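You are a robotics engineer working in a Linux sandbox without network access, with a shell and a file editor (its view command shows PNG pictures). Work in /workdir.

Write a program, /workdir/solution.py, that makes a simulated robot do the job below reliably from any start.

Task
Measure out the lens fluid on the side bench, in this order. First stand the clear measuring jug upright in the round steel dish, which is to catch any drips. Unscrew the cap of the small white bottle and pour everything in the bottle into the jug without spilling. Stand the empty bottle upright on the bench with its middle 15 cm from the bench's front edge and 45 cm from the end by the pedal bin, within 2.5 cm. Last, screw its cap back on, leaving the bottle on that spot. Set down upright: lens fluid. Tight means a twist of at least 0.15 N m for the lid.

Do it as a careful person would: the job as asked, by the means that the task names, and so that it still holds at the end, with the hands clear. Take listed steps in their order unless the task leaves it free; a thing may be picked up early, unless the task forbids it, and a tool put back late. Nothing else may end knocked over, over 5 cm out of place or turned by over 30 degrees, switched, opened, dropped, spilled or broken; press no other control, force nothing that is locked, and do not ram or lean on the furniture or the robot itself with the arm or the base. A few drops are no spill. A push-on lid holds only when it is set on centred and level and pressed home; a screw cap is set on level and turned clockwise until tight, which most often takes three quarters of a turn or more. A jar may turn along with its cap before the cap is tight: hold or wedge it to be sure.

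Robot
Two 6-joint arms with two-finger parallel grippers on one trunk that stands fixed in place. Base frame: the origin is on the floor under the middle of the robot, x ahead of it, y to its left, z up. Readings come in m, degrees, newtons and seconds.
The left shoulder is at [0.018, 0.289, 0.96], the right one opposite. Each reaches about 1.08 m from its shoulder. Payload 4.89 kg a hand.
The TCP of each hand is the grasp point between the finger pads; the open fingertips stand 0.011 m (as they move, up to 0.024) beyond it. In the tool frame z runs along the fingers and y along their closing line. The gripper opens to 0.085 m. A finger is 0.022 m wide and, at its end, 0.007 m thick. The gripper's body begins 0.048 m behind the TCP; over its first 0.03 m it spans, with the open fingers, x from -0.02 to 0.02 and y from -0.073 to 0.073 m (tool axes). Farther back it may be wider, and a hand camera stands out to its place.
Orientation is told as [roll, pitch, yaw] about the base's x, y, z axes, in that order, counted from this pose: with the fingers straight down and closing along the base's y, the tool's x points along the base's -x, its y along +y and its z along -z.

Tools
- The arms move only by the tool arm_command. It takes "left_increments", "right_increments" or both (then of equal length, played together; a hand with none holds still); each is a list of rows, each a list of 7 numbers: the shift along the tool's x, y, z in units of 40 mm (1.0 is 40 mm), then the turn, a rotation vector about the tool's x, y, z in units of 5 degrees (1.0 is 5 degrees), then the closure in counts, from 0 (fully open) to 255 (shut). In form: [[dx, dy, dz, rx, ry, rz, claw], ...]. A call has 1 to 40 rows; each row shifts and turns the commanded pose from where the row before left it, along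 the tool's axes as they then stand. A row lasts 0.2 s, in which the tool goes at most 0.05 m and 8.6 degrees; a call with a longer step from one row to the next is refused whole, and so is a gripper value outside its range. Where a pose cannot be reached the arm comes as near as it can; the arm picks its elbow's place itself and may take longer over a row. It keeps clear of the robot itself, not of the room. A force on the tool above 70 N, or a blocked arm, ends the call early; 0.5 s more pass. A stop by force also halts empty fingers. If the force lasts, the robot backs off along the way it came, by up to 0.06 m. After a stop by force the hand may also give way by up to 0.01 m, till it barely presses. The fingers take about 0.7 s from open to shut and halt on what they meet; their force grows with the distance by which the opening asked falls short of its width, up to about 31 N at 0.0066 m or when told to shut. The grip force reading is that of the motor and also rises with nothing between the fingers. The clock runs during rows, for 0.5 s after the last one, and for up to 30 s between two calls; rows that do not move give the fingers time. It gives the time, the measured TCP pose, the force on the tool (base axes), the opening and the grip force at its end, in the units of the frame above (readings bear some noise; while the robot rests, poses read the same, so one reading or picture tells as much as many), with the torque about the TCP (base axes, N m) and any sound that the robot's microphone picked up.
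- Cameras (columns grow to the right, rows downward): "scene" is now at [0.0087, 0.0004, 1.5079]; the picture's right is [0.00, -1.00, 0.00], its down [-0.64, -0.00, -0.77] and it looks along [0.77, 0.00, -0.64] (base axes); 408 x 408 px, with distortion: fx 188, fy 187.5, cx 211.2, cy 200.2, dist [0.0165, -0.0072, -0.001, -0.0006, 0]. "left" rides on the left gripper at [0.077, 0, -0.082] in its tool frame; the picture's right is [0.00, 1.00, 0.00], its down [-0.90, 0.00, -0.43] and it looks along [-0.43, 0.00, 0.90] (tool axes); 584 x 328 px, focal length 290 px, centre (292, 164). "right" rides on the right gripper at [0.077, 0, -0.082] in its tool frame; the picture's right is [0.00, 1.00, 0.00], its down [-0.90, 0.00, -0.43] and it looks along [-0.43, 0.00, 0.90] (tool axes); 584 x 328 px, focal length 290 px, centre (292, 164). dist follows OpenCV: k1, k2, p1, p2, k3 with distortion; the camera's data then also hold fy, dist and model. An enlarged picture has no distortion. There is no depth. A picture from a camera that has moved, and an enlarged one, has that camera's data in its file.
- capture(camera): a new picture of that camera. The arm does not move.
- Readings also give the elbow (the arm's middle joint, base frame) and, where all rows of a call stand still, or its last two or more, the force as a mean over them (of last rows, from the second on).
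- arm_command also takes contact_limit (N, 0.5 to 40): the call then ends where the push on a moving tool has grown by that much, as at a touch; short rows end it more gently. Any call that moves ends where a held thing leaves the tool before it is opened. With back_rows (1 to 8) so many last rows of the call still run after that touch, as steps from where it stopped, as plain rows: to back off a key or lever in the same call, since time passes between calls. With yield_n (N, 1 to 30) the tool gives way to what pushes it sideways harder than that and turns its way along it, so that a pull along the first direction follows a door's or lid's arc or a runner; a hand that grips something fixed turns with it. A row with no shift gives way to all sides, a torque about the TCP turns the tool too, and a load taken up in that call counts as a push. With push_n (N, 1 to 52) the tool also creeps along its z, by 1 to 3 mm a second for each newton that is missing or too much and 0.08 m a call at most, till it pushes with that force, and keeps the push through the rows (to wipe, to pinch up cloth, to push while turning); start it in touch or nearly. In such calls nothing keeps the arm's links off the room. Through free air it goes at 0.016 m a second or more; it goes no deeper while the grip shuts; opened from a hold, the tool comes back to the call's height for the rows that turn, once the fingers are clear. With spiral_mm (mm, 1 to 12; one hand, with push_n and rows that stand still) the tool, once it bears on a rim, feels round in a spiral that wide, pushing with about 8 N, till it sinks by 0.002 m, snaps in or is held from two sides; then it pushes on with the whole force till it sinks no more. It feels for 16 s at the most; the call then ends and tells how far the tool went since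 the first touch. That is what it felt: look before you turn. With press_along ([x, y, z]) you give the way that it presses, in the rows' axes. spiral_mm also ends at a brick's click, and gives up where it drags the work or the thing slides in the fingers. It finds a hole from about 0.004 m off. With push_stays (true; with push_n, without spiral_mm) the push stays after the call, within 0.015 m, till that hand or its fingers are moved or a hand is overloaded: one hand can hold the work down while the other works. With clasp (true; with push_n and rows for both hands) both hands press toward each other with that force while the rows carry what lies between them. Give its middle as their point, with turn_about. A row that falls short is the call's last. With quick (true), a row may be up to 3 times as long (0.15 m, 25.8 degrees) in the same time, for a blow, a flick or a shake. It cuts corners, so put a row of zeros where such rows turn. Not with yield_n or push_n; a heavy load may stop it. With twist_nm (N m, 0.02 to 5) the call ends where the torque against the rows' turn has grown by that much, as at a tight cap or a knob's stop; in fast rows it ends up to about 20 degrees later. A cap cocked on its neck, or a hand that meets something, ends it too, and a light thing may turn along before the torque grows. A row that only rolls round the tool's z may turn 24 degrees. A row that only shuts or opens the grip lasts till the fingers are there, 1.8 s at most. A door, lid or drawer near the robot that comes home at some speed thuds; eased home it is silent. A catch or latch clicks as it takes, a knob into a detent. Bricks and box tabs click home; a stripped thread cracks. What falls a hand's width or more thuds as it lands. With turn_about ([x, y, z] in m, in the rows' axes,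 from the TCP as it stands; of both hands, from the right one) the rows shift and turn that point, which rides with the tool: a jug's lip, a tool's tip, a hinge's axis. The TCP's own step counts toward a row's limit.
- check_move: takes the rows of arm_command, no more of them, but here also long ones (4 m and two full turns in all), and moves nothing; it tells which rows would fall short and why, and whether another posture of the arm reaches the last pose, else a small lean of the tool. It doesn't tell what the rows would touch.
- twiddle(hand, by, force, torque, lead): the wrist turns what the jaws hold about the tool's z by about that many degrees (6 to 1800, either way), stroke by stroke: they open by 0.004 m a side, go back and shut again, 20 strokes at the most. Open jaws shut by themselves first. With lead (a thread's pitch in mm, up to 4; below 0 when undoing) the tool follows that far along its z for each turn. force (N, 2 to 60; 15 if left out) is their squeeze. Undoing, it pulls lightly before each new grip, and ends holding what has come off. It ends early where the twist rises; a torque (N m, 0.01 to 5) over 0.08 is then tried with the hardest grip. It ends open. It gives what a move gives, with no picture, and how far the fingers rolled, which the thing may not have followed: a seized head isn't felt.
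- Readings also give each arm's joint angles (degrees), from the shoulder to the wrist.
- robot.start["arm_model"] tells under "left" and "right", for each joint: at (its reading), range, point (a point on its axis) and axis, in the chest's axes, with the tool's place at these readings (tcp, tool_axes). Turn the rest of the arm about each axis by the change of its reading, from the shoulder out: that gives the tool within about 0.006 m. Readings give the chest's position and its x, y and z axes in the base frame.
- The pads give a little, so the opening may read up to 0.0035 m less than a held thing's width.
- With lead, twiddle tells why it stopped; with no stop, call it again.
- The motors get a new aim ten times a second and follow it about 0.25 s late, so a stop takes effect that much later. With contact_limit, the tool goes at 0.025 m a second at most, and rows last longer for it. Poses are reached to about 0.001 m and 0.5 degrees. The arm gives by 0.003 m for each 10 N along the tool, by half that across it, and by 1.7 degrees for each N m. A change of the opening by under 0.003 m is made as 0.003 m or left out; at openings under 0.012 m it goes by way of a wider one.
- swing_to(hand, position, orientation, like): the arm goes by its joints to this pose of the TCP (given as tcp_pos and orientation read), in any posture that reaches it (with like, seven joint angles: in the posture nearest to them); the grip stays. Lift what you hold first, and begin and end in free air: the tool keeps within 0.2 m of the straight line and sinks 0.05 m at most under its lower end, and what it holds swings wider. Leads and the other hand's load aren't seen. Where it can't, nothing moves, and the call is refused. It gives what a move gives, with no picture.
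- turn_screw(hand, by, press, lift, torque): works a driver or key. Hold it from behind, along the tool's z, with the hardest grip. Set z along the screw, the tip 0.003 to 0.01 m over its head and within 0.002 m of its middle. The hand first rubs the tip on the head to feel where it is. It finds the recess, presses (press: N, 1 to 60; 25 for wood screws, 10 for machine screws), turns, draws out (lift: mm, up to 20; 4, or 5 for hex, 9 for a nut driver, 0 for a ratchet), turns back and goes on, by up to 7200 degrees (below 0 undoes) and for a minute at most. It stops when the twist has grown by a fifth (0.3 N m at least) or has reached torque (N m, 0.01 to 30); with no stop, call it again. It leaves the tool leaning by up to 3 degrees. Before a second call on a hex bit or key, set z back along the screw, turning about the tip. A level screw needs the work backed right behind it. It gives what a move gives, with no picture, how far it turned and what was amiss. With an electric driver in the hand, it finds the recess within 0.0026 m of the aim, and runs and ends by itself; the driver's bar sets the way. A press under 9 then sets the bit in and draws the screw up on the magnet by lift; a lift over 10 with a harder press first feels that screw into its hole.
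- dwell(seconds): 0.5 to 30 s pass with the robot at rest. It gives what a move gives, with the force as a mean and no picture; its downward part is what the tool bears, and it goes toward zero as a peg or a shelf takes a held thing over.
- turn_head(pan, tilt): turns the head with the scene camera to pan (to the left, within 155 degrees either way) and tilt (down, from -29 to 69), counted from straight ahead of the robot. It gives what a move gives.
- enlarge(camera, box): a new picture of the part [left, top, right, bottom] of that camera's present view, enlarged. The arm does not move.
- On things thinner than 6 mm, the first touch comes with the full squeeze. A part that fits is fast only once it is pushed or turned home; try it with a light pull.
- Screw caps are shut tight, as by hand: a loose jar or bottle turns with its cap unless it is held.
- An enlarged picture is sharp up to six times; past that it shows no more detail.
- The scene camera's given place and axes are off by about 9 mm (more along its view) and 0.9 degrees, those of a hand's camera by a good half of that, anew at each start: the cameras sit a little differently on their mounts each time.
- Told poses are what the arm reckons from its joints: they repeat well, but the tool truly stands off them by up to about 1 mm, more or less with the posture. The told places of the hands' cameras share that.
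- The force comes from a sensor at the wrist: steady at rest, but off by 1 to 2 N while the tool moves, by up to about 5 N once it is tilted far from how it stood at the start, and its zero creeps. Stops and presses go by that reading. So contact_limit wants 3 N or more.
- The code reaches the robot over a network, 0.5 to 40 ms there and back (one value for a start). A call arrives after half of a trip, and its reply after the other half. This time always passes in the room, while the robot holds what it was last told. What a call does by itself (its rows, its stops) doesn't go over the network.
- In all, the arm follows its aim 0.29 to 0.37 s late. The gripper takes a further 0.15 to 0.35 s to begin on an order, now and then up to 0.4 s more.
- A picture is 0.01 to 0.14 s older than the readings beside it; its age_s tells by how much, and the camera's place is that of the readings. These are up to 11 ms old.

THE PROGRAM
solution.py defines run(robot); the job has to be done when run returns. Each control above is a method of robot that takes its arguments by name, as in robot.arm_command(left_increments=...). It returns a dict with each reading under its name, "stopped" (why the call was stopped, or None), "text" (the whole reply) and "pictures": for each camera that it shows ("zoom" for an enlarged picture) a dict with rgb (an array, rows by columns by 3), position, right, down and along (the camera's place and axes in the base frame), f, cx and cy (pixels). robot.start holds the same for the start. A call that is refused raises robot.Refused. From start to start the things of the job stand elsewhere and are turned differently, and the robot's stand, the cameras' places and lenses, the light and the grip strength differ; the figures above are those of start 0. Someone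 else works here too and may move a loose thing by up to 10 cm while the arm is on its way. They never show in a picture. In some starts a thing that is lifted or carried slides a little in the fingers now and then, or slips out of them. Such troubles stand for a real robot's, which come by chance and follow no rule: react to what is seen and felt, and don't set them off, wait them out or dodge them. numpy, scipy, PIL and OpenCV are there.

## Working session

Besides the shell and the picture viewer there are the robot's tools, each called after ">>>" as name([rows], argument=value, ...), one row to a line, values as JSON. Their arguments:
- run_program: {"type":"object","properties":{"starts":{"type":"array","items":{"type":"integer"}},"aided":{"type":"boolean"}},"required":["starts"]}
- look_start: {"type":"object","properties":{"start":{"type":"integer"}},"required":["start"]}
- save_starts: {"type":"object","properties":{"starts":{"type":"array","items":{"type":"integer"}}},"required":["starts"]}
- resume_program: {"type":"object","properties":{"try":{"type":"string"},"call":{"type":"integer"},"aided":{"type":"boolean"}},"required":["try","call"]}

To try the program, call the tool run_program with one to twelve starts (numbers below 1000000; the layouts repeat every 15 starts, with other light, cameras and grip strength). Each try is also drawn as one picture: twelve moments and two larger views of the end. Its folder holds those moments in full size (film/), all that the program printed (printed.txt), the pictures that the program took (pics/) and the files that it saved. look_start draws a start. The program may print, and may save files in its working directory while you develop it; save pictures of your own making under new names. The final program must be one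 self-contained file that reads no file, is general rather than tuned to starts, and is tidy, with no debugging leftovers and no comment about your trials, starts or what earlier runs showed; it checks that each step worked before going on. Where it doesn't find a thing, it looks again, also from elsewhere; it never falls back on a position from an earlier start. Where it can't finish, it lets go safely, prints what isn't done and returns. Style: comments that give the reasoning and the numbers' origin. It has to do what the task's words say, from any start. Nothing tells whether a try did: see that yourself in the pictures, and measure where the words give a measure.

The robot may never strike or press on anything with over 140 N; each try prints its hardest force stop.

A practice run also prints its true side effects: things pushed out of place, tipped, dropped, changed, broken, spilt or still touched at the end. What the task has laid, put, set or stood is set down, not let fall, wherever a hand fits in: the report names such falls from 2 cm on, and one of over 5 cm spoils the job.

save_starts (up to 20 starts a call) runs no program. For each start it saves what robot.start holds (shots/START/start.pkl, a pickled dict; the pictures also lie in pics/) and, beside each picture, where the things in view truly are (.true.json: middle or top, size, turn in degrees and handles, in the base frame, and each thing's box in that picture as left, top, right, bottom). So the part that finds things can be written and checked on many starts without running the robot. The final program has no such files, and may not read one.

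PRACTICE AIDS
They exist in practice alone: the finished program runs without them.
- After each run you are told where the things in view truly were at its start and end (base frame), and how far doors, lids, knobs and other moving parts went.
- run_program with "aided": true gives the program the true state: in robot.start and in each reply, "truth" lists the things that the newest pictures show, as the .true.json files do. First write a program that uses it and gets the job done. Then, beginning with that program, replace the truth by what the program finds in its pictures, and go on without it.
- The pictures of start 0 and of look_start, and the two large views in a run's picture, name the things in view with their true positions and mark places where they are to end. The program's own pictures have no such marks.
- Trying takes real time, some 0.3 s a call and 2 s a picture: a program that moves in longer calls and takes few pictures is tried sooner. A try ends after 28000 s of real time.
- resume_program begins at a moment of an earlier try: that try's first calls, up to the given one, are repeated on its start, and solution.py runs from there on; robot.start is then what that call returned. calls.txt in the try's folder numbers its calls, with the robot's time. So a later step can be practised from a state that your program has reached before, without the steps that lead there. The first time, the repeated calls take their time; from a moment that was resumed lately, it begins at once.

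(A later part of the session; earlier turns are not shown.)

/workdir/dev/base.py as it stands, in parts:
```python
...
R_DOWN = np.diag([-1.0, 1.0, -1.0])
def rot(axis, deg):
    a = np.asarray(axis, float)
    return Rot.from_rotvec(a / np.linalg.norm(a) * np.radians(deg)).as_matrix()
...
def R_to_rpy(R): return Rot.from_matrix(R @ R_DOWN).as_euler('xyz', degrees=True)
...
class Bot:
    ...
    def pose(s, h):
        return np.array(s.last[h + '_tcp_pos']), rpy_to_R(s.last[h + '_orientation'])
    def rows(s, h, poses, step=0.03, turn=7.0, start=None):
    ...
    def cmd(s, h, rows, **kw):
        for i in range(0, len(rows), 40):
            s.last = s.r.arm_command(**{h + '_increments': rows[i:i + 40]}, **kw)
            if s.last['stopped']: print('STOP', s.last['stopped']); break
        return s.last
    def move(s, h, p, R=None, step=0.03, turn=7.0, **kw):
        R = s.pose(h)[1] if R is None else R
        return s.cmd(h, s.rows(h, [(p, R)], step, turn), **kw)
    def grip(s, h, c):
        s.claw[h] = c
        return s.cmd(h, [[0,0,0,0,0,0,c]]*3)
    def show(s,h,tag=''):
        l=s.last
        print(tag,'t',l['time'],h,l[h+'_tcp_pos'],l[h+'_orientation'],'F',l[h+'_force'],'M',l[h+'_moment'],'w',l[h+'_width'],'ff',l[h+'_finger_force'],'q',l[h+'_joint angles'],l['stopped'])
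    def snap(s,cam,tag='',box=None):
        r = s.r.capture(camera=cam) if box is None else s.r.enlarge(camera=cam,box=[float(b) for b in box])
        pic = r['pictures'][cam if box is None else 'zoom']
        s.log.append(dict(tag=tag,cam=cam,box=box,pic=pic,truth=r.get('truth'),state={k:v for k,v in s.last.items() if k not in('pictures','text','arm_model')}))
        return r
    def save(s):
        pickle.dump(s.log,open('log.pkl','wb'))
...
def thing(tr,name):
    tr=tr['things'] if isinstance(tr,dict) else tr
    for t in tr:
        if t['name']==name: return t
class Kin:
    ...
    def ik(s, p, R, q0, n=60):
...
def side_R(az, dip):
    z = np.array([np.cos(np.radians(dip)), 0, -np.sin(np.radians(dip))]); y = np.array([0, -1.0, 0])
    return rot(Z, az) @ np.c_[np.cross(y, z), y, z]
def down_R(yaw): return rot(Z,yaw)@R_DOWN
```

View /workdir/v/a.png

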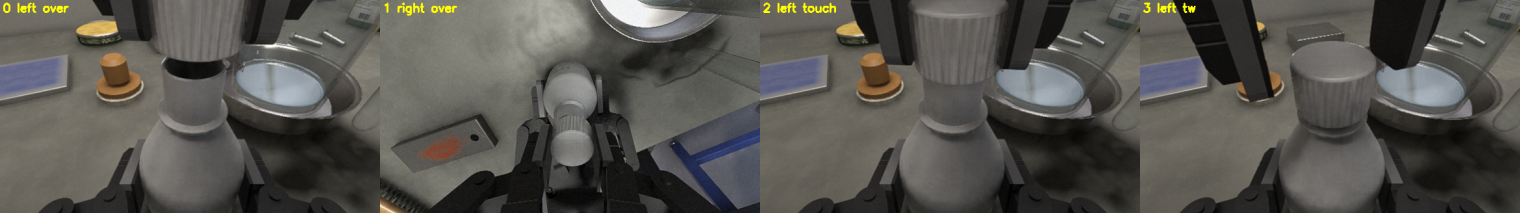

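```bash
cd /workdir; head -6 runs/008_start0/printed.txt | cut -c1-250
```

```text
 t 143.9 right [0.7403, -0.001, 0.9942] [0.3, 0.4, 150.4] F [-0.1, 0.1, 0.6] M [-0.02, -0.02, 0.02] w 0.0275 ff 31.3 q [22.1, 44.3, 0.0, 49.8, 94.1, 90.5, -128.3] None
STOP stopped in row 7 (right hand): the force on the tool changed by as much as was asked; the commanded pose now lies on the row's line, as far along as the tool got
touch t 146.0 right [0.7404, -0.0006, 0.9868] [0.3, 0.1, 150.1] F [-0.3, -0.4, 1.4] M [0.02, -0.02, 0.02] w 0.0275 ff 30.2 q [22.1, 44.6, 0.0, 50.3, 94.7, 90.2, -128.0] stopped in row 7 (right hand): the force on the tool changed by as much as was as
{'name': 'lid', 'centre': [0.741, -0.001, 0.97], 'size': [0.028, 0.028, 0.019], 'yaw': 161.0, 'tilt': 1, 'foot_top_z': [0.96, 0.979]}
tw t 187.8 right [0.7415, 0.0007, 0.9799] [-0.4, 0.4, -4.0] F [0.8, -0.4, 0.0] M [0.06, 0.11, 0.01] w 0.0415 ff 0.1 q [22.1, 45.2, 0.0, 50.2, 94.9, 90.2, 26.1] the twist at the wrist rose to the torque asked for
 t 187.8 left [0.7378, 0.0007, 0.8946] [0.3, 75.1, 155.3] F [0.3, 3.4, -5.1] M [-0.33, -0.64, -0.44] w 0.0517 ff 30.9 q [20.8, 38.5, 0.0, 89.1, 22.6, -86.0, -1.0] the twist at the wrist rose to the torque asked for
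```

```bash
cd /workdir; cat > dev/e5.py <<'E'
def U(a): return np.array([np.cos(np.radians(a)),np.sin(np.radians(a)),0])
def run(robot):
    b=Bot(robot)
    try: go(b,robot)
    finally: b.save()
def go(b,robot):
    b.last=robot.dwell(seconds=0.5)
    b.claw={'left':255,'right':255}
    g,_=b.pose('left'); bot=g+0.003*U(-25); bot[2]=0.85
    R=down_R(150)
    b.move('right',bot+Z*0.25,R); b.move('right',bot+Z*0.145,R); b.snap('left')
    for o in [(0,0),(-1,0),(-2,0),(-3,0),(-5,0),(1,0),(2,0),(4,0),(0,1),(0,2),(0,3),(0,5),(0,-1),(0,-3),(-1,1)]:
        c=bot+np.r_[o,0]*0.001
        b.move('right',[*b.pose('right')[0][:2],0.992],R);b.move('right',c+Z*0.141,R)
        b.move('right',c+Z*0.115,R,step=0.002,contact_limit=4)
        l=b.last; print(o,l['right_tcp_pos'],l['right_force'],thing(l['truth'],'lid')['centre'],thing(l['truth'],'lid')['tilt'],thing(l['truth'],'lens fluid bottle')['centre'])
    b.move('right',[*b.pose('right')[0][:2],0.992],R);b.move('right',bot+[0.003,0.002,0.138],R)
    b.cmd('right',[[0,0,0,0,0,0,255]]*5,push_n=6,spiral_mm=6); b.show('right'); print(b.last['text'].split('tilt')[-1],thing(b.last['truth'],'lid'))
E
sed -i "s/print('STOP', s.last\['stopped'\]); break/break/" dev/base.py
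cat dev/base.py dev/e5.py > solution.py
```

```text
(no output)
```

>>> resume_program(try="runs/007_start0", call=73, aided=true)

```text
start 0: the program ran to its end; ended at 207 s after 52 calls; force stops 0; side effects: lens fluid is still touched; lens fluid/cap is still touched; picture: runs/009_start0/film.png
truly, at the start (base frame, m): measuring jug middle [0.685, -0.37, 0.922], turned 180.0 degrees; steel parts dish middle [0.818, -0.135, 0.871], turned -79.0 degrees; lens fluid bottle middle [0.625, 0.095, 0.905], turned 119.0 degrees; side bench top [0.82, -0.2, 0.85], turned -180.0 degrees; lid middle [0.625, 0.095, 0.954], turned 119.0 degrees
truly, at the end (base frame, m): measuring jug middle [0.797, -0.139, 0.936], turned 168.0 degrees; steel parts dish middle [0.81, -0.134, 0.871], turned -92.0 degrees; lens fluid bottle middle [0.741, 0.001, 0.905], turned 118.0 degrees; side bench top [0.82, -0.2, 0.85], turned -180.0 degrees; lid middle [0.741, 0.001, 0.957], turned 161.0 degrees; felt wax applicator middle [0.9, 0.02, 0.874], turned -180.0 degrees; clamp bar middle [0.75, 0.2, 0.858], turned -100.0 degrees; cover plate middle [0.98, 0.15, 0.854], turned -90.0 degrees; setting block middle [1.02, -0.1, 0.862], turned -90.0 degrees; bolt middle [0.885, -0.27, 0.859], turned -175.0 degrees; wire brush middle [0.76, 0.36, 0.87], turned -172.0 degrees; tin of guard wax middle [1.1, 0.02, 0.86], turned -180.0 degrees; bolt middle [0.915, -0.325, 0.859], turned -158.0 degrees; bolt middle [0.9, -0.38, 0.859], turned 166.0 degrees; sanding block middle [1.0, 0.33, 0.865], turned -160.0 degrees
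truly, parts that move: degreaser spray trigger turns from 0 (shut) to 20 (open) degrees: -0 at the start, -0 to -0 on the way, -0 at the end
(0, 0) [0.7401, -0.0002, 0.9744] [0.1, 0.1, 0.8] [0.74, -0.001, 0.957] 0 [0.741, -0.001, 0.905]
(-1, 0) [0.7399, 0.0001, 0.9742] [0.0, -0.1, 1.7] [0.74, -0.001, 0.957] 0 [0.74, -0.001, 0.905]
(-2, 0) [0.7383, -0.0006, 0.9869] [0.2, -0.4, 1.3] [0.739, -0.001, 0.97] 0 [0.74, -0.001, 0.905]
(-3, 0) [0.7369, -0.0006, 0.9866] [0.1, 0.1, 0.9] [0.737, -0.001, 0.97] 0 [0.74, -0.001, 0.905]
(-5, 0) [0.7349, -0.0007, 0.987] [0.2, -0.2, 1.1] [0.736, -0.001, 0.97] 1 [0.74, -0.001, 0.905]
(1, 0) [0.7416, -0.0003, 0.9868] [0.2, -0.3, 1.4] [0.742, -0.001, 0.97] 0 [0.74, -0.001, 0.905]
(2, 0) [0.7425, -0.0011, 0.9868] [-0.6, -0.2, 1.0] [0.743, -0.002, 0.97] 1 [0.741, -0.001, 0.905]
(4, 0) [0.7443, -0.0002, 0.9868] [0.1, -0.3, 1.1] [0.745, -0.001, 0.97] 1 [0.74, -0.001, 0.905]
(0, 1) [0.7401, 0.0, 0.9744] [-0.2, -0.6, 1.3] [0.741, 0.0, 0.957] 0 [0.741, -0.001, 0.905]
(0, 2) [0.7402, 0.0006, 0.9744] [0.3, -0.4, 1.0] [0.741, 0.0, 0.957] 0 [0.741, 0.0, 0.905]
(0, 3) [0.7403, 0.0011, 0.9744] [0.3, -0.7, 0.7] [0.741, 0.001, 0.957] 1 [0.741, 0.0, 0.905]
(0, 5) [0.74, 0.0042, 0.9869] [0.7, -0.1, 0.9] [0.741, 0.004, 0.97] 0 [0.741, 0.0, 0.905]
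(0, -1) [0.7409, -0.0019, 0.9869] [0.2, -0.2, 1.0] [0.741, -0.003, 0.97] 0 [0.741, 0.0, 0.905]
(0, -3) [0.7395, -0.0033, 0.987] [1.0, -0.7, 1.2] [0.74, -0.004, 0.97] 0 [0.741, 0.0, 0.905]
(-1, 1) [0.7394, 0.0001, 0.9868] [0.1, -0.6, 1.0] [0.74, -0.001, 0.97] 0 [0.741, 0.0, 0.905]
 t 207.0 right [0.7404, 0.0022, 0.9744] [0.5, 0.1, 150.3] F [0.4, -0.8, 1.3] M [0.07, 0.05, 0.0] w 0.0275 ff 31.1 q [22.3, 45.2, 0.0, 51.1, 95.9, 90.4, -128.0] stopped in row 5 (right hand): it sank and bears again, or is held from two sides; the commanded pose is now the measured one
: [0.2, 40.1]
stopped in row 5 (right hand): it sank and bears again, or is held from two sides; the commanded pose is now the measured one {'name': 'lid', 'centre': [0.741, 0.001, 0.957], 'size': [0.028, 0.028, 0.019], 'yaw': 161.0, 'tilt': 1, 'foot_top_z': [0.947, 0.967]}
```

```bash
cd /workdir; tail -1 runs/009_start0/calls.txt; cat > dev/e6.py <<'E'
def run(robot):
    b=Bot(robot)
    b.last=robot.dwell(seconds=0.5)
    b.claw={'left':255,'right':255}; b.snap('left')
    def st(t):
        l=b.last; print(t,l['time'],'yaw',l['right_orientation'][2],'z',l['right_tcp_pos'][2],'Fz',l['right_force'][2],'Mz',l['right_moment'][2],l['left_moment'][2],'lid',thing(l['truth'],'lid')['yaw'],thing(l['truth'],'lid')['foot_top_z'][0],'bot',thing(l['truth'],'lens fluid bottle')['yaw'],l['left_width'],l['right_width'],str(l['stopped'])[:60],l.get('fingers rolled'),l.get('strokes'))
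    st('0')
    for i in range(7):
        b.last=robot.twiddle(hand='right',by=90,force=30,lead=2.7,torque=0.3); st('tw')
        if b.last['stopped'] and 'torque' in b.last['stopped']: break
    b.grip('right',255); st('grip')
    for i in range(10):
        b.cmd('right',[[0,0,0,0,0,-0.1 if i<6 else -0.5,255]]); st('undo')
    b.cmd('right',[[0,0,0,0,0,-1,255]]*4); st('undo20')
    for i in range(16):
        b.cmd('right',[[0,0,0,0,0,0.3,255]]*2,twist_nm=0.5); st('do')
        if b.last['stopped']: break
E
cat dev/base.py dev/e6.py > solution.py
```

```text
125 207.0 s arm_command
```

>>> resume_program(try="runs/009_start0", call=125, aided=true)

```text
start 0: the program ran to its end; ended at 283 s after 34 calls; force stops 0; side effects: lens fluid is still touched; lens fluid/cap is still touched; picture: runs/010_start0/film.png
truly, at the start (base frame, m): measuring jug middle [0.685, -0.37, 0.922], turned 180.0 degrees; steel parts dish middle [0.818, -0.135, 0.871], turned -79.0 degrees; lens fluid bottle middle [0.625, 0.095, 0.905], turned 119.0 degrees; side bench top [0.82, -0.2, 0.85], turned -180.0 degrees; lid middle [0.625, 0.095, 0.954], turned 119.0 degrees
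truly, at the end (base frame, m): measuring jug middle [0.797, -0.139, 0.936], turned 168.0 degrees; steel parts dish middle [0.81, -0.134, 0.871], turned -92.0 degrees; lens fluid bottle middle [0.739, 0.002, 0.905], turned 110.0 degrees; side bench top [0.82, -0.2, 0.85], turned -180.0 degrees; lid middle [0.739, 0.002, 0.954], turned -118.0 degrees; felt wax applicator middle [0.9, 0.02, 0.874], turned -180.0 degrees; clamp bar middle [0.75, 0.2, 0.858], turned -100.0 degrees; cover plate middle [0.98, 0.15, 0.854], turned -90.0 degrees; setting block middle [1.02, -0.1, 0.862], turned -90.0 degrees; tin of guard wax middle [1.1, 0.02, 0.86], turned -180.0 degrees; bolt middle [0.915, -0.325, 0.859], turned -158.0 degrees; bolt middle [0.9, -0.38, 0.859], turned 166.0 degrees; sanding block middle [1.0, 0.33, 0.865], turned -160.0 degrees
truly, parts that move: degreaser spray trigger turns from 0 (shut) to 20 (open) degrees: -0 at the start, -0 to -0 on the way, -0 at the end
-0.28 -0.2 lid -115.0 0.945 bot 111.0 0.0513 0.0272 None None None
undo 259.1 yaw -67.0 z 0.9723 Fz -0.1 Mz -0.29 -0.18 lid -115.0 0.945 bot 111.0 0.0513 0.0272 None None None
undo 260.0 yaw -66.5 z 0.9723 Fz -0.2 Mz -0.28 -0.18 lid -114.0 0.945 bot 111.0 0.0513 0.0272 None None None
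undo 260.9 yaw -63.9 z 0.9724 Fz -0.1 Mz -0.29 -0.18 lid -111.0 0.945 bot 111.0 0.0513 0.0272 None None None
undo 261.8 yaw -61.6 z 0.9724 Fz 0.2 Mz -0.27 -0.22 lid -109.0 0.945 bot 111.0 0.0513 0.0272 None None None
undo 262.7 yaw -58.8 z 0.9724 Fz 0.2 Mz -0.22 -0.25 lid -106.0 0.945 bot 111.0 0.0513 0.0272 None None None
undo 263.6 yaw -56.3 z 0.9724 Fz -0.2 Mz -0.2 -0.26 lid -104.0 0.945 bot 111.0 0.0513 0.0272 None None None
undo20 265.1 yaw -36.0 z 0.9725 Fz 0.0 Mz -0.03 -0.46 lid -84.0 0.945 bot 110.0 0.0513 0.0272 None None None
do 266.1 yaw -38.9 z 0.9724 Fz 1.8 Mz 0.03 -0.49 lid -87.0 0.945 bot 110.0 0.0513 0.0272 None None None
do 267.2 yaw -41.9 z 0.9724 Fz -0.3 Mz 0.03 -0.46 lid -90.0 0.945 bot 110.0 0.0513 0.0272 None None None
do 268.4 yaw -44.9 z 0.9724 Fz -0.3 Mz 0.06 -0.57 lid -93.0 0.945 bot 110.0 0.0513 0.0272 None None None
do 269.5 yaw -47.7 z 0.9724 Fz 0.4 Mz 0.09 -0.6 lid -95.0 0.945 bot 110.0 0.0513 0.0272 None None None
do 270.6 yaw -50.7 z 0.9723 Fz 0.4 Mz 0.13 -0.65 lid -98.0 0.945 bot 110.0 0.0513 0.0272 None None None
do 271.7 yaw -53.7 z 0.9723 Fz 0.2 Mz 0.17 -0.66 lid -101.0 0.945 bot 110.0 0.0513 0.0272 None None None
do 272.8 yaw -56.8 z 0.9723 Fz 0.2 Mz 0.19 -0.68 lid -104.0 0.945 bot 110.0 0.0513 0.0272 None None None
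do 273.9 yaw -59.6 z 0.9722 Fz 0.1 Mz 0.23 -0.7 lid -107.0 0.945 bot 110.0 0.0513 0.0272 None None None
do 275.0 yaw -62.6 z 0.9722 Fz 0.0 Mz 0.26 -0.77 lid -110.0 0.945 bot 110.0 0.0513 0.0272 None None None
do 276.1 yaw -65.6 z 0.9721 Fz 0.3 Mz 0.29 -0.75 lid -113.0 0.945 bot 110.0 0.0513 0.0272 None None None
do 277.2 yaw -68.7 z 0.972 Fz 0.4 Mz 0.28 -0.73 lid -116.0 0.945 bot 110.0 0.0513 0.0272 None None None
do 278.3 yaw -70.9 z 0.972 Fz 0.1 Mz 0.68 -1.19 lid -119.0 0.944 bot 109.0 0.0513 0.0272 None None None
do 279.6 yaw -73.7 z 0.9721 Fz 0.0 Mz 0.7 -1.12 lid -118.0 0.945 bot 110.0 0.0513 0.0272 None None None
do 280.6 yaw -76.8 z 0.9722 Fz 0.2 Mz 0.68 -1.11 lid -118.0 0.945 bot 110.0 0.0513 0.0275 None None None
do 281.7 yaw -80.0 z 0.9723 Fz -0.6 Mz 0.61 -1.07 lid -118.0 0.945 bot 110.0 0.0513 0.0275 None None None
do 282.8 yaw -83.1 z 0.9723 Fz 0.3 Mz 0.57 -1.01 lid -118.0 0.945 bot 110.0 0.0513 0.0275 None None None
```

```bash
cd /workdir; head -12 runs/010_start0/printed.txt | cut -c1-200
```

```text
0 208.1 yaw 150.3 z 0.9745 Fz 0.2 Mz 0.02 -0.52 lid 161.0 0.947 bot 118.0 0.0527 0.0275 None None None
tw 215.9 yaw 60.4 z 0.9735 Fz 0.1 Mz 0.0 -0.45 lid 71.0 0.946 bot 118.0 0.0527 0.0415 None 90.0 2
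tw 224.3 yaw -29.6 z 0.9727 Fz 0.4 Mz -0.01 -0.45 lid -19.0 0.945 bot 118.0 0.0527 0.0415 None 90.0 2
tw 232.5 yaw -119.6 z 0.9719 Fz 0.5 Mz 0.0 -0.34 lid -108.0 0.944 bot 118.0 0.0527 0.0415 None 90.0 2
tw 252.9 yaw -69.1 z 0.9722 Fz 0.1 Mz -0.01 -0.47 lid -117.0 0.945 bot 110.0 0.0513 0.0415 the twist at the wrist rose to the torque asked for 5.0 2
grip 254.6 yaw -69.1 z 0.9723 Fz 0.5 Mz 0.0 -0.45 lid -117.0 0.944 bot 110.0 0.0513 0.0272 None None None
undo 255.5 yaw -68.8 z 0.9723 Fz -0.1 Mz -0.1 -0.41 lid -116.0 0.944 bot 111.0 0.0513 0.0272 None None None
undo 256.4 yaw -68.6 z 0.9723 Fz 0.0 Mz -0.23 -0.25 lid -116.0 0.945 bot 111.0 0.0513 0.0272 None None None
undo 257.3 yaw -68.1 z 0.9723 Fz 0.4 Mz -0.29 -0.22 lid -116.0 0.945 bot 111.0 0.0513 0.0272 None None None
undo 258.2 yaw -67.5 z 0.9723 Fz 0.2 Mz -0.28 -0.2 lid -115.0 0.945 bot 111.0 0.0513 0.0272 None None None
undo 259.1 yaw -67.0 z 0.9723 Fz -0.1 Mz -0.29 -0.18 lid -115.0 0.945 bot 111.0 0.0513 0.0272 None None None
undo 260.0 yaw -66.5 z 0.9723 Fz -0.2 Mz -0.28 -0.18 lid -114.0 0.945 bot 111.0 0.0513 0.0272 None None None
```

```bash
cd /workdir; cat > dev/e7.py <<'E'
def U(a): return np.array([np.cos(np.radians(a)),np.sin(np.radians(a)),0])
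def head(v): return np.degrees(np.arctan2(v[1],v[0]))
N={'measuring jug':'jug','steel parts dish':'dish','lens fluid bottle':'bot','lid':'lid'}
class Spy:
    def __init__(s,r): s.r=r; s.start=r.start; s.T={}; s.tag=''; s.f=open('trace.txt','w'); s.note(r.start)
    def note(s,l):
        o=''
        for t in l.get('truth') or []:
            if 'centre' not in t: continue
            n=N.get(t['name'],t['name']); old=s.T.get(n); s.T[n]=t
            if old and (np.linalg.norm(np.subtract(old['centre'],t['centre']))>0.0015 or abs(old.get('tilt',0)-t.get('tilt',0))>1): o+=' | %s %s y%s t%s'%(n,t['centre'],t.get('yaw'),t.get('tilt'))
        if 'time' in l:
            print(s.tag,l['time'],'L',l['left_tcp_pos'],l['left_width'],'R',l['right_tcp_pos'],l['right_width'],o,(l['stopped'] or '')[:110],l['text'].split('head pan, tilt')[-1].split('\n')[1:3] if 'sound' in l['text'] or 'hear' in l['text'] else '',file=s.f,flush=True)
        elif o: print(s.tag,'pic',o,file=s.f,flush=True)
    def __getattr__(s,n):
        def f(**k):
            l=getattr(s.r,n)(**k); s.note(l); return l
        return f
def run(robot):
    robot=Spy(robot); b=Bot(robot)
    try: go(b,robot)
    except AssertionError as e: print('ABORT',robot.tag,e); b.last=robot.dwell(seconds=3); b.snap('scene'); b.snap('left'); b.snap('right')
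    finally: b.save()
def go(b,robot):
    K=Kin(robot.start,'left'); KR=Kin(robot.start,'right'); T=robot.T
    def at(n):
        p=np.array(T[n]['centre'])
        if n=='jug': p=p-0.013*U(T[n]['yaw'])
        p[2]=0.85; return p
    def tag(t): robot.tag=t
    def held(h,w): assert b.last[h+'_width']>w, 'lost'
    a=-130; R=down_R(a+90); b.claw['right']=140
    tag('jug_app')
    for i in range(2):
        jug=at('jug'); g=jug+0.056*U(a)+Z*0.135; b.move('right',g+Z*0.07,R)
    b.move('right',g,R,step=0.015); b.grip('right',255); tag('jug_lift')
    b.move('right',g+Z*0.055,R,step=0.01); held('right',0.002); tag('jug_carry')
    for i in range(2):
        g2=g-jug+at('dish'); b.move('right',g2+Z*0.055,R,step=0.02); held('right',0.002)
    tag('jug_set'); b.move('right',g2-Z*0.005,R,step=0.004,contact_limit=4)
    b.grip('right',170); b.move('right',g2+Z*0.05,R); b.move('right',[0.55,-0.3,1.2],R_DOWN)
    tag('bot_app'); bot=at('bot'); az=head(bot-[0.06,0.42,0])+5
    R=side_R(az,18); P=bot-U(az)*0.12+Z*0.28
    q=K.ik(P,R,[15,20,0,110,30,-80,0])
    b.last=robot.swing_to(hand='left',position=P.tolist(),orientation=R_to_rpy(R).tolist(),like=q.tolist())
    for i in range(2):
        g=at('bot')+Z*0.045-0.003*U(az); b.move('left',g-R[:,2]*0.08+Z*0.12*(1-i),R)
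    b.move('left',g,R,step=0.015); b.grip('left',255); tag('bot_lift'); b.move('left',g+Z*0.025,R,step=0.01); held('left',0.04)
    goal=np.array(thing(robot.start['truth'],'side bench')['top'])+[-0.08,0.2,0]
    work=goal+[-0.09,0.07,0]; R0=side_R(-25,18); G=work+Z*0.045-0.003*U(-25)
    tag('bot_carry'); b.move('left',G+Z*0.025,R0,step=0.02); held('left',0.04); tag('bot_set'); b.move('left',G-Z*0.005,R0,step=0.004,contact_limit=4)
    if 'lid' not in T: b.snap('scene')
    b.claw['right']=120; bot=at('bot'); tag('cap_app')
    b.move('right',bot+Z*0.19,down_R(-80)); b.move('right',bot+Z*0.120,down_R(-80),step=0.01,contact_limit=5)
    b.grip('right',255); tag('unscrew')
    b.cmd('right',[[0,0,-0.0033/360*10/0.04,0,0,-2,255]]*22); b.grip('right',140); b.cmd('right',[[0,0,0,0,0,4,140]]*6); b.grip('right',255); b.cmd('right',[[0,0,-0.0033/360*10/0.04,0,0,-2,255]]*12)
    tag('cap_lift'); p,Rr=b.pose('right'); b.move('right',p+Z*0.02,Rr,step=0.004,contact_limit=6); assert not b.last['stopped']; b.move('right',p+Z*0.08,Rr,step=0.02); held('right',0.02)
    tag('cap_away'); b.move('right',[0.52,-0.3,1.15],down_R(120)); held('right',0.02)
    tag('bot_up'); g,_=b.pose('left'); mouth=R0.T@(0.003*U(-25)+Z*0.065)
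    J=at('jug')+Z*0.159; d=U(-115)
    def pose(th):
        R=rot(np.cross(Z,d),th)@R0
        h=np.interp(th,[0,40,70,90,120,150],[0.125,0.115,0.09,0.07,0.06,0.07])
        o=np.interp(th,[0,40,90,150],[0.07,0.025,0.02,0.005])
        return J+Z*h-d*o-0.015*U(-25)-R@mouth,R
    p,R=pose(0)
    b.move('left',[g[0],g[1],p[2]],R0,step=0.02); held('left',0.04); b.move('left',p,R,step=0.02); held('left',0.04)
    J=at('jug')+Z*0.159
    last=0
    for th in (50,80,100,120,150):
        tag('pour%d'%th); b.cmd('left',b.rows('left',[pose(t) for t in np.linspace(last,th,int((th-last)/2)+1)[1:]])); last=th; held('left',0.04); print(th,b.last['left_force'],end=' ')
    b.cmd('left',b.rows('left',[pose(t) for t in np.linspace(150,0,26)[1:]])); held('left',0.04)
    G=goal+Z*0.045-0.003*U(-25); tag('bot_goal')
    b.move('left',G+Z*0.17,R0); b.move('left',G+Z*0.025,R0); held('left',0.04); b.move('left',G-Z*0.005,R0,step=0.003,contact_limit=4)
    tag('cap_back'); bot=at('bot'); R=down_R(180); held('right',0.02)
    b.move('right',bot+Z*0.21,R); b.move('right',bot+Z*0.15,R); held('right',0.02); b.snap('left')
    b.move('right',bot+Z*0.115,R,step=0.002,contact_limit=4); tag('spiral')
    if b.pose('right')[0][2]>0.98: b.cmd('right',[[0,0,0,0,0,0,255]]*5,push_n=6,spiral_mm=6)
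    tag('screw'); b.cmd('right',[[0,0,0.0033/360*8/0.04,0,0,1.6,255]]*39,twist_nm=0.15); print('yaw',b.last['right_orientation'][2])
    b.cmd('right',[[0,0,0,0,0,0.3,255]]*15,twist_nm=0.35); print('yaw',b.last['right_orientation'][2],b.last['right_moment'])
    tag('off'); b.grip('right',130); b.move('right',b.pose('right')[0]+Z*0.07); b.grip('left',0); p,R=b.pose('left'); b.move('left',p-0.1*R[:,2])
E
cat dev/base.py dev/e7.py > solution.py
```

```text
(no output)
```

>>> run_program(starts=[1,2,3,4,5,6,7,8], aided=true)

```text
start 1: the program ran to its end; ended at 129 s after 51 calls; force stops 0; side effects: none; picture: runs/011_start1/film.png
truly, at the start (base frame, m): measuring jug middle [0.735, -0.37, 0.922], turned 180.0 degrees; steel parts dish middle [0.744, -0.158, 0.871], turned 87.0 degrees; lens fluid bottle middle [0.684, 0.101, 0.905], turned -138.0 degrees; side bench top [0.87, -0.2, 0.85], turned 180.0 degrees; lid middle [0.684, 0.101, 0.954], turned -138.0 degrees
truly, at the end (base frame, m): measuring jug middle [0.726, -0.166, 0.936], turned -164.0 degrees; steel parts dish middle [0.744, -0.158, 0.871], turned 87.0 degrees; lens fluid bottle middle [0.79, -0.002, 0.905], turned -141.0 degrees; side bench top [0.87, -0.2, 0.85], turned 180.0 degrees; lid middle [0.79, -0.002, 0.954], turned -31.0 degrees; felt wax applicator middle [0.95, 0.02, 0.874], turned 180.0 degrees; wire brush middle [0.81, 0.36, 0.87], turned -172.0 degrees; cover plate middle [1.03, 0.15, 0.854], turned -90.0 degrees; setting block middle [1.07, -0.1, 0.862], turned -90.0 degrees; bolt middle [0.935, -0.27, 0.859], turned -175.0 degrees; tin of guard wax middle [1.15, 0.02, 0.86], turned 180.0 degrees; bolt middle [0.965, -0.325, 0.859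], turned -158.0 degrees; washer middle [1.07, -0.27, 0.851], turned 180.0 degrees
truly, parts that move: degreaser spray trigger turns from 0 (shut) to 20 (open) degrees: -0 at the start, -0 to -0 on the way, -0 at the end
50 [-1.3, 0.1, 3.3] 80 [-1.2, 0.1, 3.8] 100 [-1.5, 0.3, 3.5] 120 [-1.6, 0.3, 4.1] 150 [-2.4, 1.2, 3.3] yaw -77.9
yaw -92.1 [-0.04, -0.04, 0.22]

start 2: the program ran to its end; ended at 132 s after 51 calls; force stops 0; side effects: none; picture: runs/011_start2/film.png
truly, at the start (base frame, m): measuring jug middle [0.673, -0.35, 0.922], turned -2.0 degrees; steel parts dish middle [0.881, -0.115, 0.871], turned 74.0 degrees; lens fluid bottle middle [0.846, 0.236, 0.905], turned 128.0 degrees; side bench top [0.82, -0.2, 0.85], turned -180.0 degrees
truly, at the end (base frame, m): measuring jug middle [0.892, -0.12, 0.936], turned -6.0 degrees; steel parts dish middle [0.881, -0.115, 0.871], turned 74.0 degrees; lens fluid bottle middle [0.741, -0.001, 0.905], turned 111.0 degrees; side bench top [0.82, -0.2, 0.85], turned -180.0 degrees; lid middle [0.741, -0.001, 0.954], turned -140.0 degrees; felt wax applicator middle [0.9, 0.02, 0.874], turned -180.0 degrees; wire brush middle [0.76, 0.36, 0.87], turned -172.0 degrees; cover plate middle [0.98, 0.15, 0.854], turned -90.0 degrees; setting block middle [1.02, -0.1, 0.862], turned -90.0 degrees; bolt middle [0.885, -0.27, 0.859], turned -175.0 degrees; tin of guard wax middle [1.1, 0.02, 0.86], turned -180.0 degrees; bolt middle [0.915, -0.325, 0.859], turned -158.0 degrees; washer middle [1.02, -0.27, 0.851], turned -180.0 degrees
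50 [-0.3, -2.2, 0.4] 80 [-0.2, -2.3, -0.4] 100 [0.3, -2.7, 0.1] 120 [0.1, -2.0, 0.1] 150 [-0.4, -2.0, 0.9] yaw -79.4
yaw -91.7 [0.0, -0.1, 0.37]

start 3: the program ran to its end; ended at 130 s after 51 calls; force stops 0; side effects: none; picture: runs/011_start3/film.png
truly, at the start (base frame, m): measuring jug middle [0.71, -0.342, 0.922], turned -10.0 degrees; steel parts dish middle [0.846, -0.144, 0.871], turned 84.0 degrees; lens fluid bottle middle [0.655, 0.014, 0.905], turned -78.0 degrees; side bench top [0.82, -0.2, 0.85], turned -180.0 degrees; lid middle [0.655, 0.014, 0.954], turned -78.0 degrees
truly, at the end (base frame, m): measuring jug middle [0.857, -0.149, 0.936], turned -11.0 degrees; steel parts dish middle [0.846, -0.144, 0.871], turned 84.0 degrees; lens fluid bottle middle [0.74, 0.0, 0.905], turned -73.0 degrees; side bench top [0.82, -0.2, 0.85], turned -180.0 degrees; lid middle [0.74, 0.0, 0.954], turned 36.0 degrees; felt wax applicator middle [0.9, 0.02, 0.874], turned -180.0 degrees; wire brush middle [0.76, 0.36, 0.87], turned -172.0 degrees; cover plate middle [0.98, 0.15, 0.854], turned -90.0 degrees; setting block middle [1.02, -0.1, 0.862], turned -90.0 degrees; tin of guard wax middle [1.1, 0.02, 0.86], turned -180.0 degrees; bolt middle [0.915, -0.325, 0.859], turned -158.0 degrees; washer middle [1.02, -0.27, 0.851], turned -180.0 degrees
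50 [-3.9, -3.2, -1.0] 80 [-4.2, -2.9, -1.8] 100 [-4.7, -2.5, -1.0] 120 [-4.8, -2.2, -1.2] 150 [-5.1, -1.9, -1.2] yaw -77.2
yaw -91.5 [-0.03, -0.01, 0.3]

start 4: the program ran to its end; ended at 14 s after 9 calls; force stops 0; side effects: none; picture: runs/011_start4/film.png
truly, at the start (base frame, m): measuring jug middle [0.77, -0.411, 0.922], turned 0.0 degrees; steel parts dish middle [0.7, -0.208, 0.871], turned -97.0 degrees; lens fluid bottle middle [0.691, 0.011, 0.905], turned -167.0 degrees; side bench top [0.82, -0.25, 0.85], turned -180.0 degrees; lid middle [0.691, 0.011, 0.954], turned -167.0 degrees
truly, at the end (base frame, m): measuring jug middle [0.826, -0.39, 0.922], turned 2.0 degrees; steel parts dish middle [0.7, -0.208, 0.871], turned -97.0 degrees; lens fluid bottle middle [0.691, 0.011, 0.905], turned -167.0 degrees; side bench top [0.82, -0.25, 0.85], turned -180.0 degrees; sponge middle [0.72, -0.57, 0.866]; bolt middle [0.9, -0.43, 0.859], turned 166.0 degrees; degreaser spray middle [0.92, -0.59, 0.962], turned 0.0 degrees; bolt middle [0.915, -0.375, 0.859], turned -158.0 degrees; bolt middle [0.885, -0.32, 0.859], turned -175.0 degrees; washer middle [1.02, -0.42, 0.851], turned -180.0 degrees; washer middle [1.02, -0.37, 0.851], turned -180.0 degrees; index card middle [0.72, -0.77, 0.851], turned -90.0 degrees; rubber stamp middle [0.815, -0.78, 0.889], turned -96.0 degrees; washer middle [1.02, -0.32, 0.851], turned -180.0 degrees; ink pad middle [0.915, -0.795, 0.858], turned -180.0 degrees; lid middle [0.691, 0.011, 0.954], turned -167.0 degrees
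ABORT jug_lift lost

start 5: the program ran to its end; ended at 130 s after 51 calls; force stops 0; side effects: none; picture: runs/011_start5/film.png
truly, at the start (base frame, m): measuring jug middle [0.685, -0.37, 0.922], turned 180.0 degrees; steel parts dish middle [0.69, -0.162, 0.871], turned 160.0 degrees; lens fluid bottle middle [0.642, 0.249, 0.905], turned 169.0 degrees; side bench top [0.82, -0.2, 0.85], turned 180.0 degrees
truly, at the end (base frame, m): measuring jug middle [0.673, -0.167, 0.936], turned -178.0 degrees; steel parts dish middle [0.69, -0.162, 0.871], turned 160.0 degrees; lens fluid bottle middle [0.741, -0.001, 0.905], turned 155.0 degrees; side bench top [0.82, -0.2, 0.85], turned 180.0 degrees; lid middle [0.741, -0.001, 0.954], turned -96.0 degrees; felt wax applicator middle [0.9, 0.02, 0.874], turned 180.0 degrees; wire brush middle [0.76, 0.36, 0.87], turned -172.0 degrees; cover plate middle [0.98, 0.15, 0.854], turned -90.0 degrees; setting block middle [1.02, -0.1, 0.862], turned -90.0 degrees; bolt middle [0.885, -0.27, 0.859], turned -175.0 degrees; tin of guard wax middle [1.1, 0.02, 0.86], turned 180.0 degrees; bolt middle [0.915, -0.325, 0.859], turned -158.0 degrees; washer middle [1.02, -0.27, 0.851], turned 180.0 degrees
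50 [2.7, -2.5, 1.4] 80 [2.4, -3.1, 1.5] 100 [2.7, -3.2, 1.9] 120 [2.8, -3.0, 2.2] 150 [3.3, -3.5, 1.6] yaw -79.3
yaw -91.6 [0.03, 0.0, 0.36]

start 6: the program ran to its end; ended at 136 s after 52 calls; force stops 0; side effects: none; picture: runs/011_start6/film.png
truly, at the start (base frame, m): measuring jug middle [0.685, -0.37, 0.922], turned 180.0 degrees; steel parts dish middle [0.716, -0.174, 0.871], turned 33.0 degrees; lens fluid bottle middle [0.707, -0.014, 0.905], turned 163.0 degrees; side bench top [0.82, -0.2, 0.85], turned -180.0 degrees; lid middle [0.707, -0.014, 0.954], turned 163.0 degrees
truly, at the end (base frame, m): measuring jug middle [0.7, -0.176, 0.936], turned -179.0 degrees; steel parts dish middle [0.716, -0.174, 0.871], turned 33.0 degrees; lens fluid bottle middle [0.741, 0.0, 0.905], turned 167.0 degrees; side bench top [0.82, -0.2, 0.85], turned -180.0 degrees; lid middle [0.741, 0.0, 0.954], turned -84.0 degrees; felt wax applicator middle [0.9, 0.02, 0.874], turned -180.0 degrees; wire brush middle [0.76, 0.36, 0.87], turned -172.0 degrees; cover plate middle [0.98, 0.15, 0.854], turned -90.0 degrees; setting block middle [1.02, -0.1, 0.862], turned -90.0 degrees; bolt middle [0.885, -0.27, 0.859], turned -175.0 degrees; tin of guard wax middle [1.1, 0.02, 0.86], turned -180.0 degrees; bolt middle [0.915, -0.325, 0.859], turned -158.0 degrees; washer middle [1.02, -0.27, 0.851], turned -180.0 degrees
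truly, parts that move: degreaser spray trigger turns from 0 (shut) to 20 (open) degrees: -0 at the start, -0 to -0 on the way, -0 at the end
50 [-1.8, 0.0, 0.9] 80 [-2.1, 0.1, 0.3] 100 [-2.2, 0.4, 0.7] 120 [-2.2, 0.8, 1.4] 150 [-1.8, 1.3, 1.4] yaw -77.0
yaw -92.1 [0.07, 0.02, 0.23]

start 7: the program ran to its end; ended at 133 s after 51 calls; force stops 0; side effects: none; picture: runs/011_start7/film.png
truly, at the start (base frame, m): measuring jug middle [0.672, -0.358, 0.922], turned 165.0 degrees; steel parts dish middle [0.816, -0.139, 0.871], turned 23.0 degrees; lens fluid bottle middle [0.734, 0.041, 0.905], turned -100.0 degrees; side bench top [0.82, -0.2, 0.85], turned -180.0 degrees
truly, at the end (base frame, m): measuring jug middle [0.801, -0.139, 0.936], turned 168.0 degrees; steel parts dish middle [0.816, -0.139, 0.871], turned 23.0 degrees; lens fluid bottle middle [0.737, 0.001, 0.905], turned -101.0 degrees; side bench top [0.82, -0.2, 0.85], turned -180.0 degrees; lid middle [0.737, 0.001, 0.954], turned 10.0 degrees; felt wax applicator middle [0.9, 0.02, 0.874], turned -180.0 degrees; wire brush middle [0.76, 0.36, 0.87], turned -172.0 degrees; cover plate middle [0.98, 0.15, 0.854], turned -90.0 degrees; setting block middle [1.02, -0.1, 0.862], turned -90.0 degrees; bolt middle [0.885, -0.27, 0.859], turned -175.0 degrees; tin of guard wax middle [1.1, 0.02, 0.86], turned -180.0 degrees; bolt middle [0.915, -0.325, 0.859], turned -158.0 degrees; washer middle [1.02, -0.27, 0.851], turned -180.0 degrees
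50 [1.9, -0.3, -1.8] 80 [2.4, -0.3, -2.7] 100 [2.5, -0.2, -2.5] 120 [2.5, -0.4, -2.2] 150 [2.7, -0.4, -1.9] yaw -76.6
yaw -91.8 [0.15, 0.26, 0.24]

start 8: the program ran to its end; ended at 118 s after 51 calls; force stops 0; side effects: none; picture: runs/011_start8/film.png
truly, at the start (base frame, m): measuring jug middle [0.747, -0.388, 0.922], turned 8.0 degrees; steel parts dish middle [0.671, -0.195, 0.871], turned -26.0 degrees; lens fluid bottle middle [0.776, -0.022, 0.905], turned -75.0 degrees; side bench top [0.82, -0.25, 0.85], turned -180.0 degrees
truly, at the end (base frame, m): measuring jug middle [0.683, -0.199, 0.936], turned 6.0 degrees; steel parts dish middle [0.671, -0.195, 0.871], turned -26.0 degrees; lens fluid bottle middle [0.727, -0.043, 0.905], turned -71.0 degrees; side bench top [0.82, -0.25, 0.85], turned -180.0 degrees; lid middle [0.727, -0.043, 0.956], turned -138.0 degrees; clamp bar middle [0.75, 0.15, 0.858], turned -100.0 degrees; felt wax applicator middle [0.9, -0.03, 0.874], turned -180.0 degrees; wire brush middle [0.76, 0.31, 0.87], turned -172.0 degrees; cover plate middle [0.98, 0.1, 0.854], turned -90.0 degrees; setting block middle [1.02, -0.15, 0.862], turned -90.0 degrees; bolt middle [0.885, -0.32, 0.859], turned -175.0 degrees; tin of guard wax middle [1.1, -0.03, 0.86], turned -180.0 degrees; bolt middle [0.915, -0.375, 0.859], turned -158.0 degrees
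truly, parts that move: degreaser spray trigger turns from 0 (shut) to 20 (open) degrees: -0 at the start, -0 to -0 on the way, -0 at the end
50 [0.6, -0.3, 0.0] 80 [0.1, -0.1, -0.4] 100 [0.8, -0.1, -0.7] 120 [0.5, -1.1, 0.8] 150 [0.8, -1.3, 0.2] yaw 96.6
yaw 94.0 [0.29, 0.16, 0.26]
```

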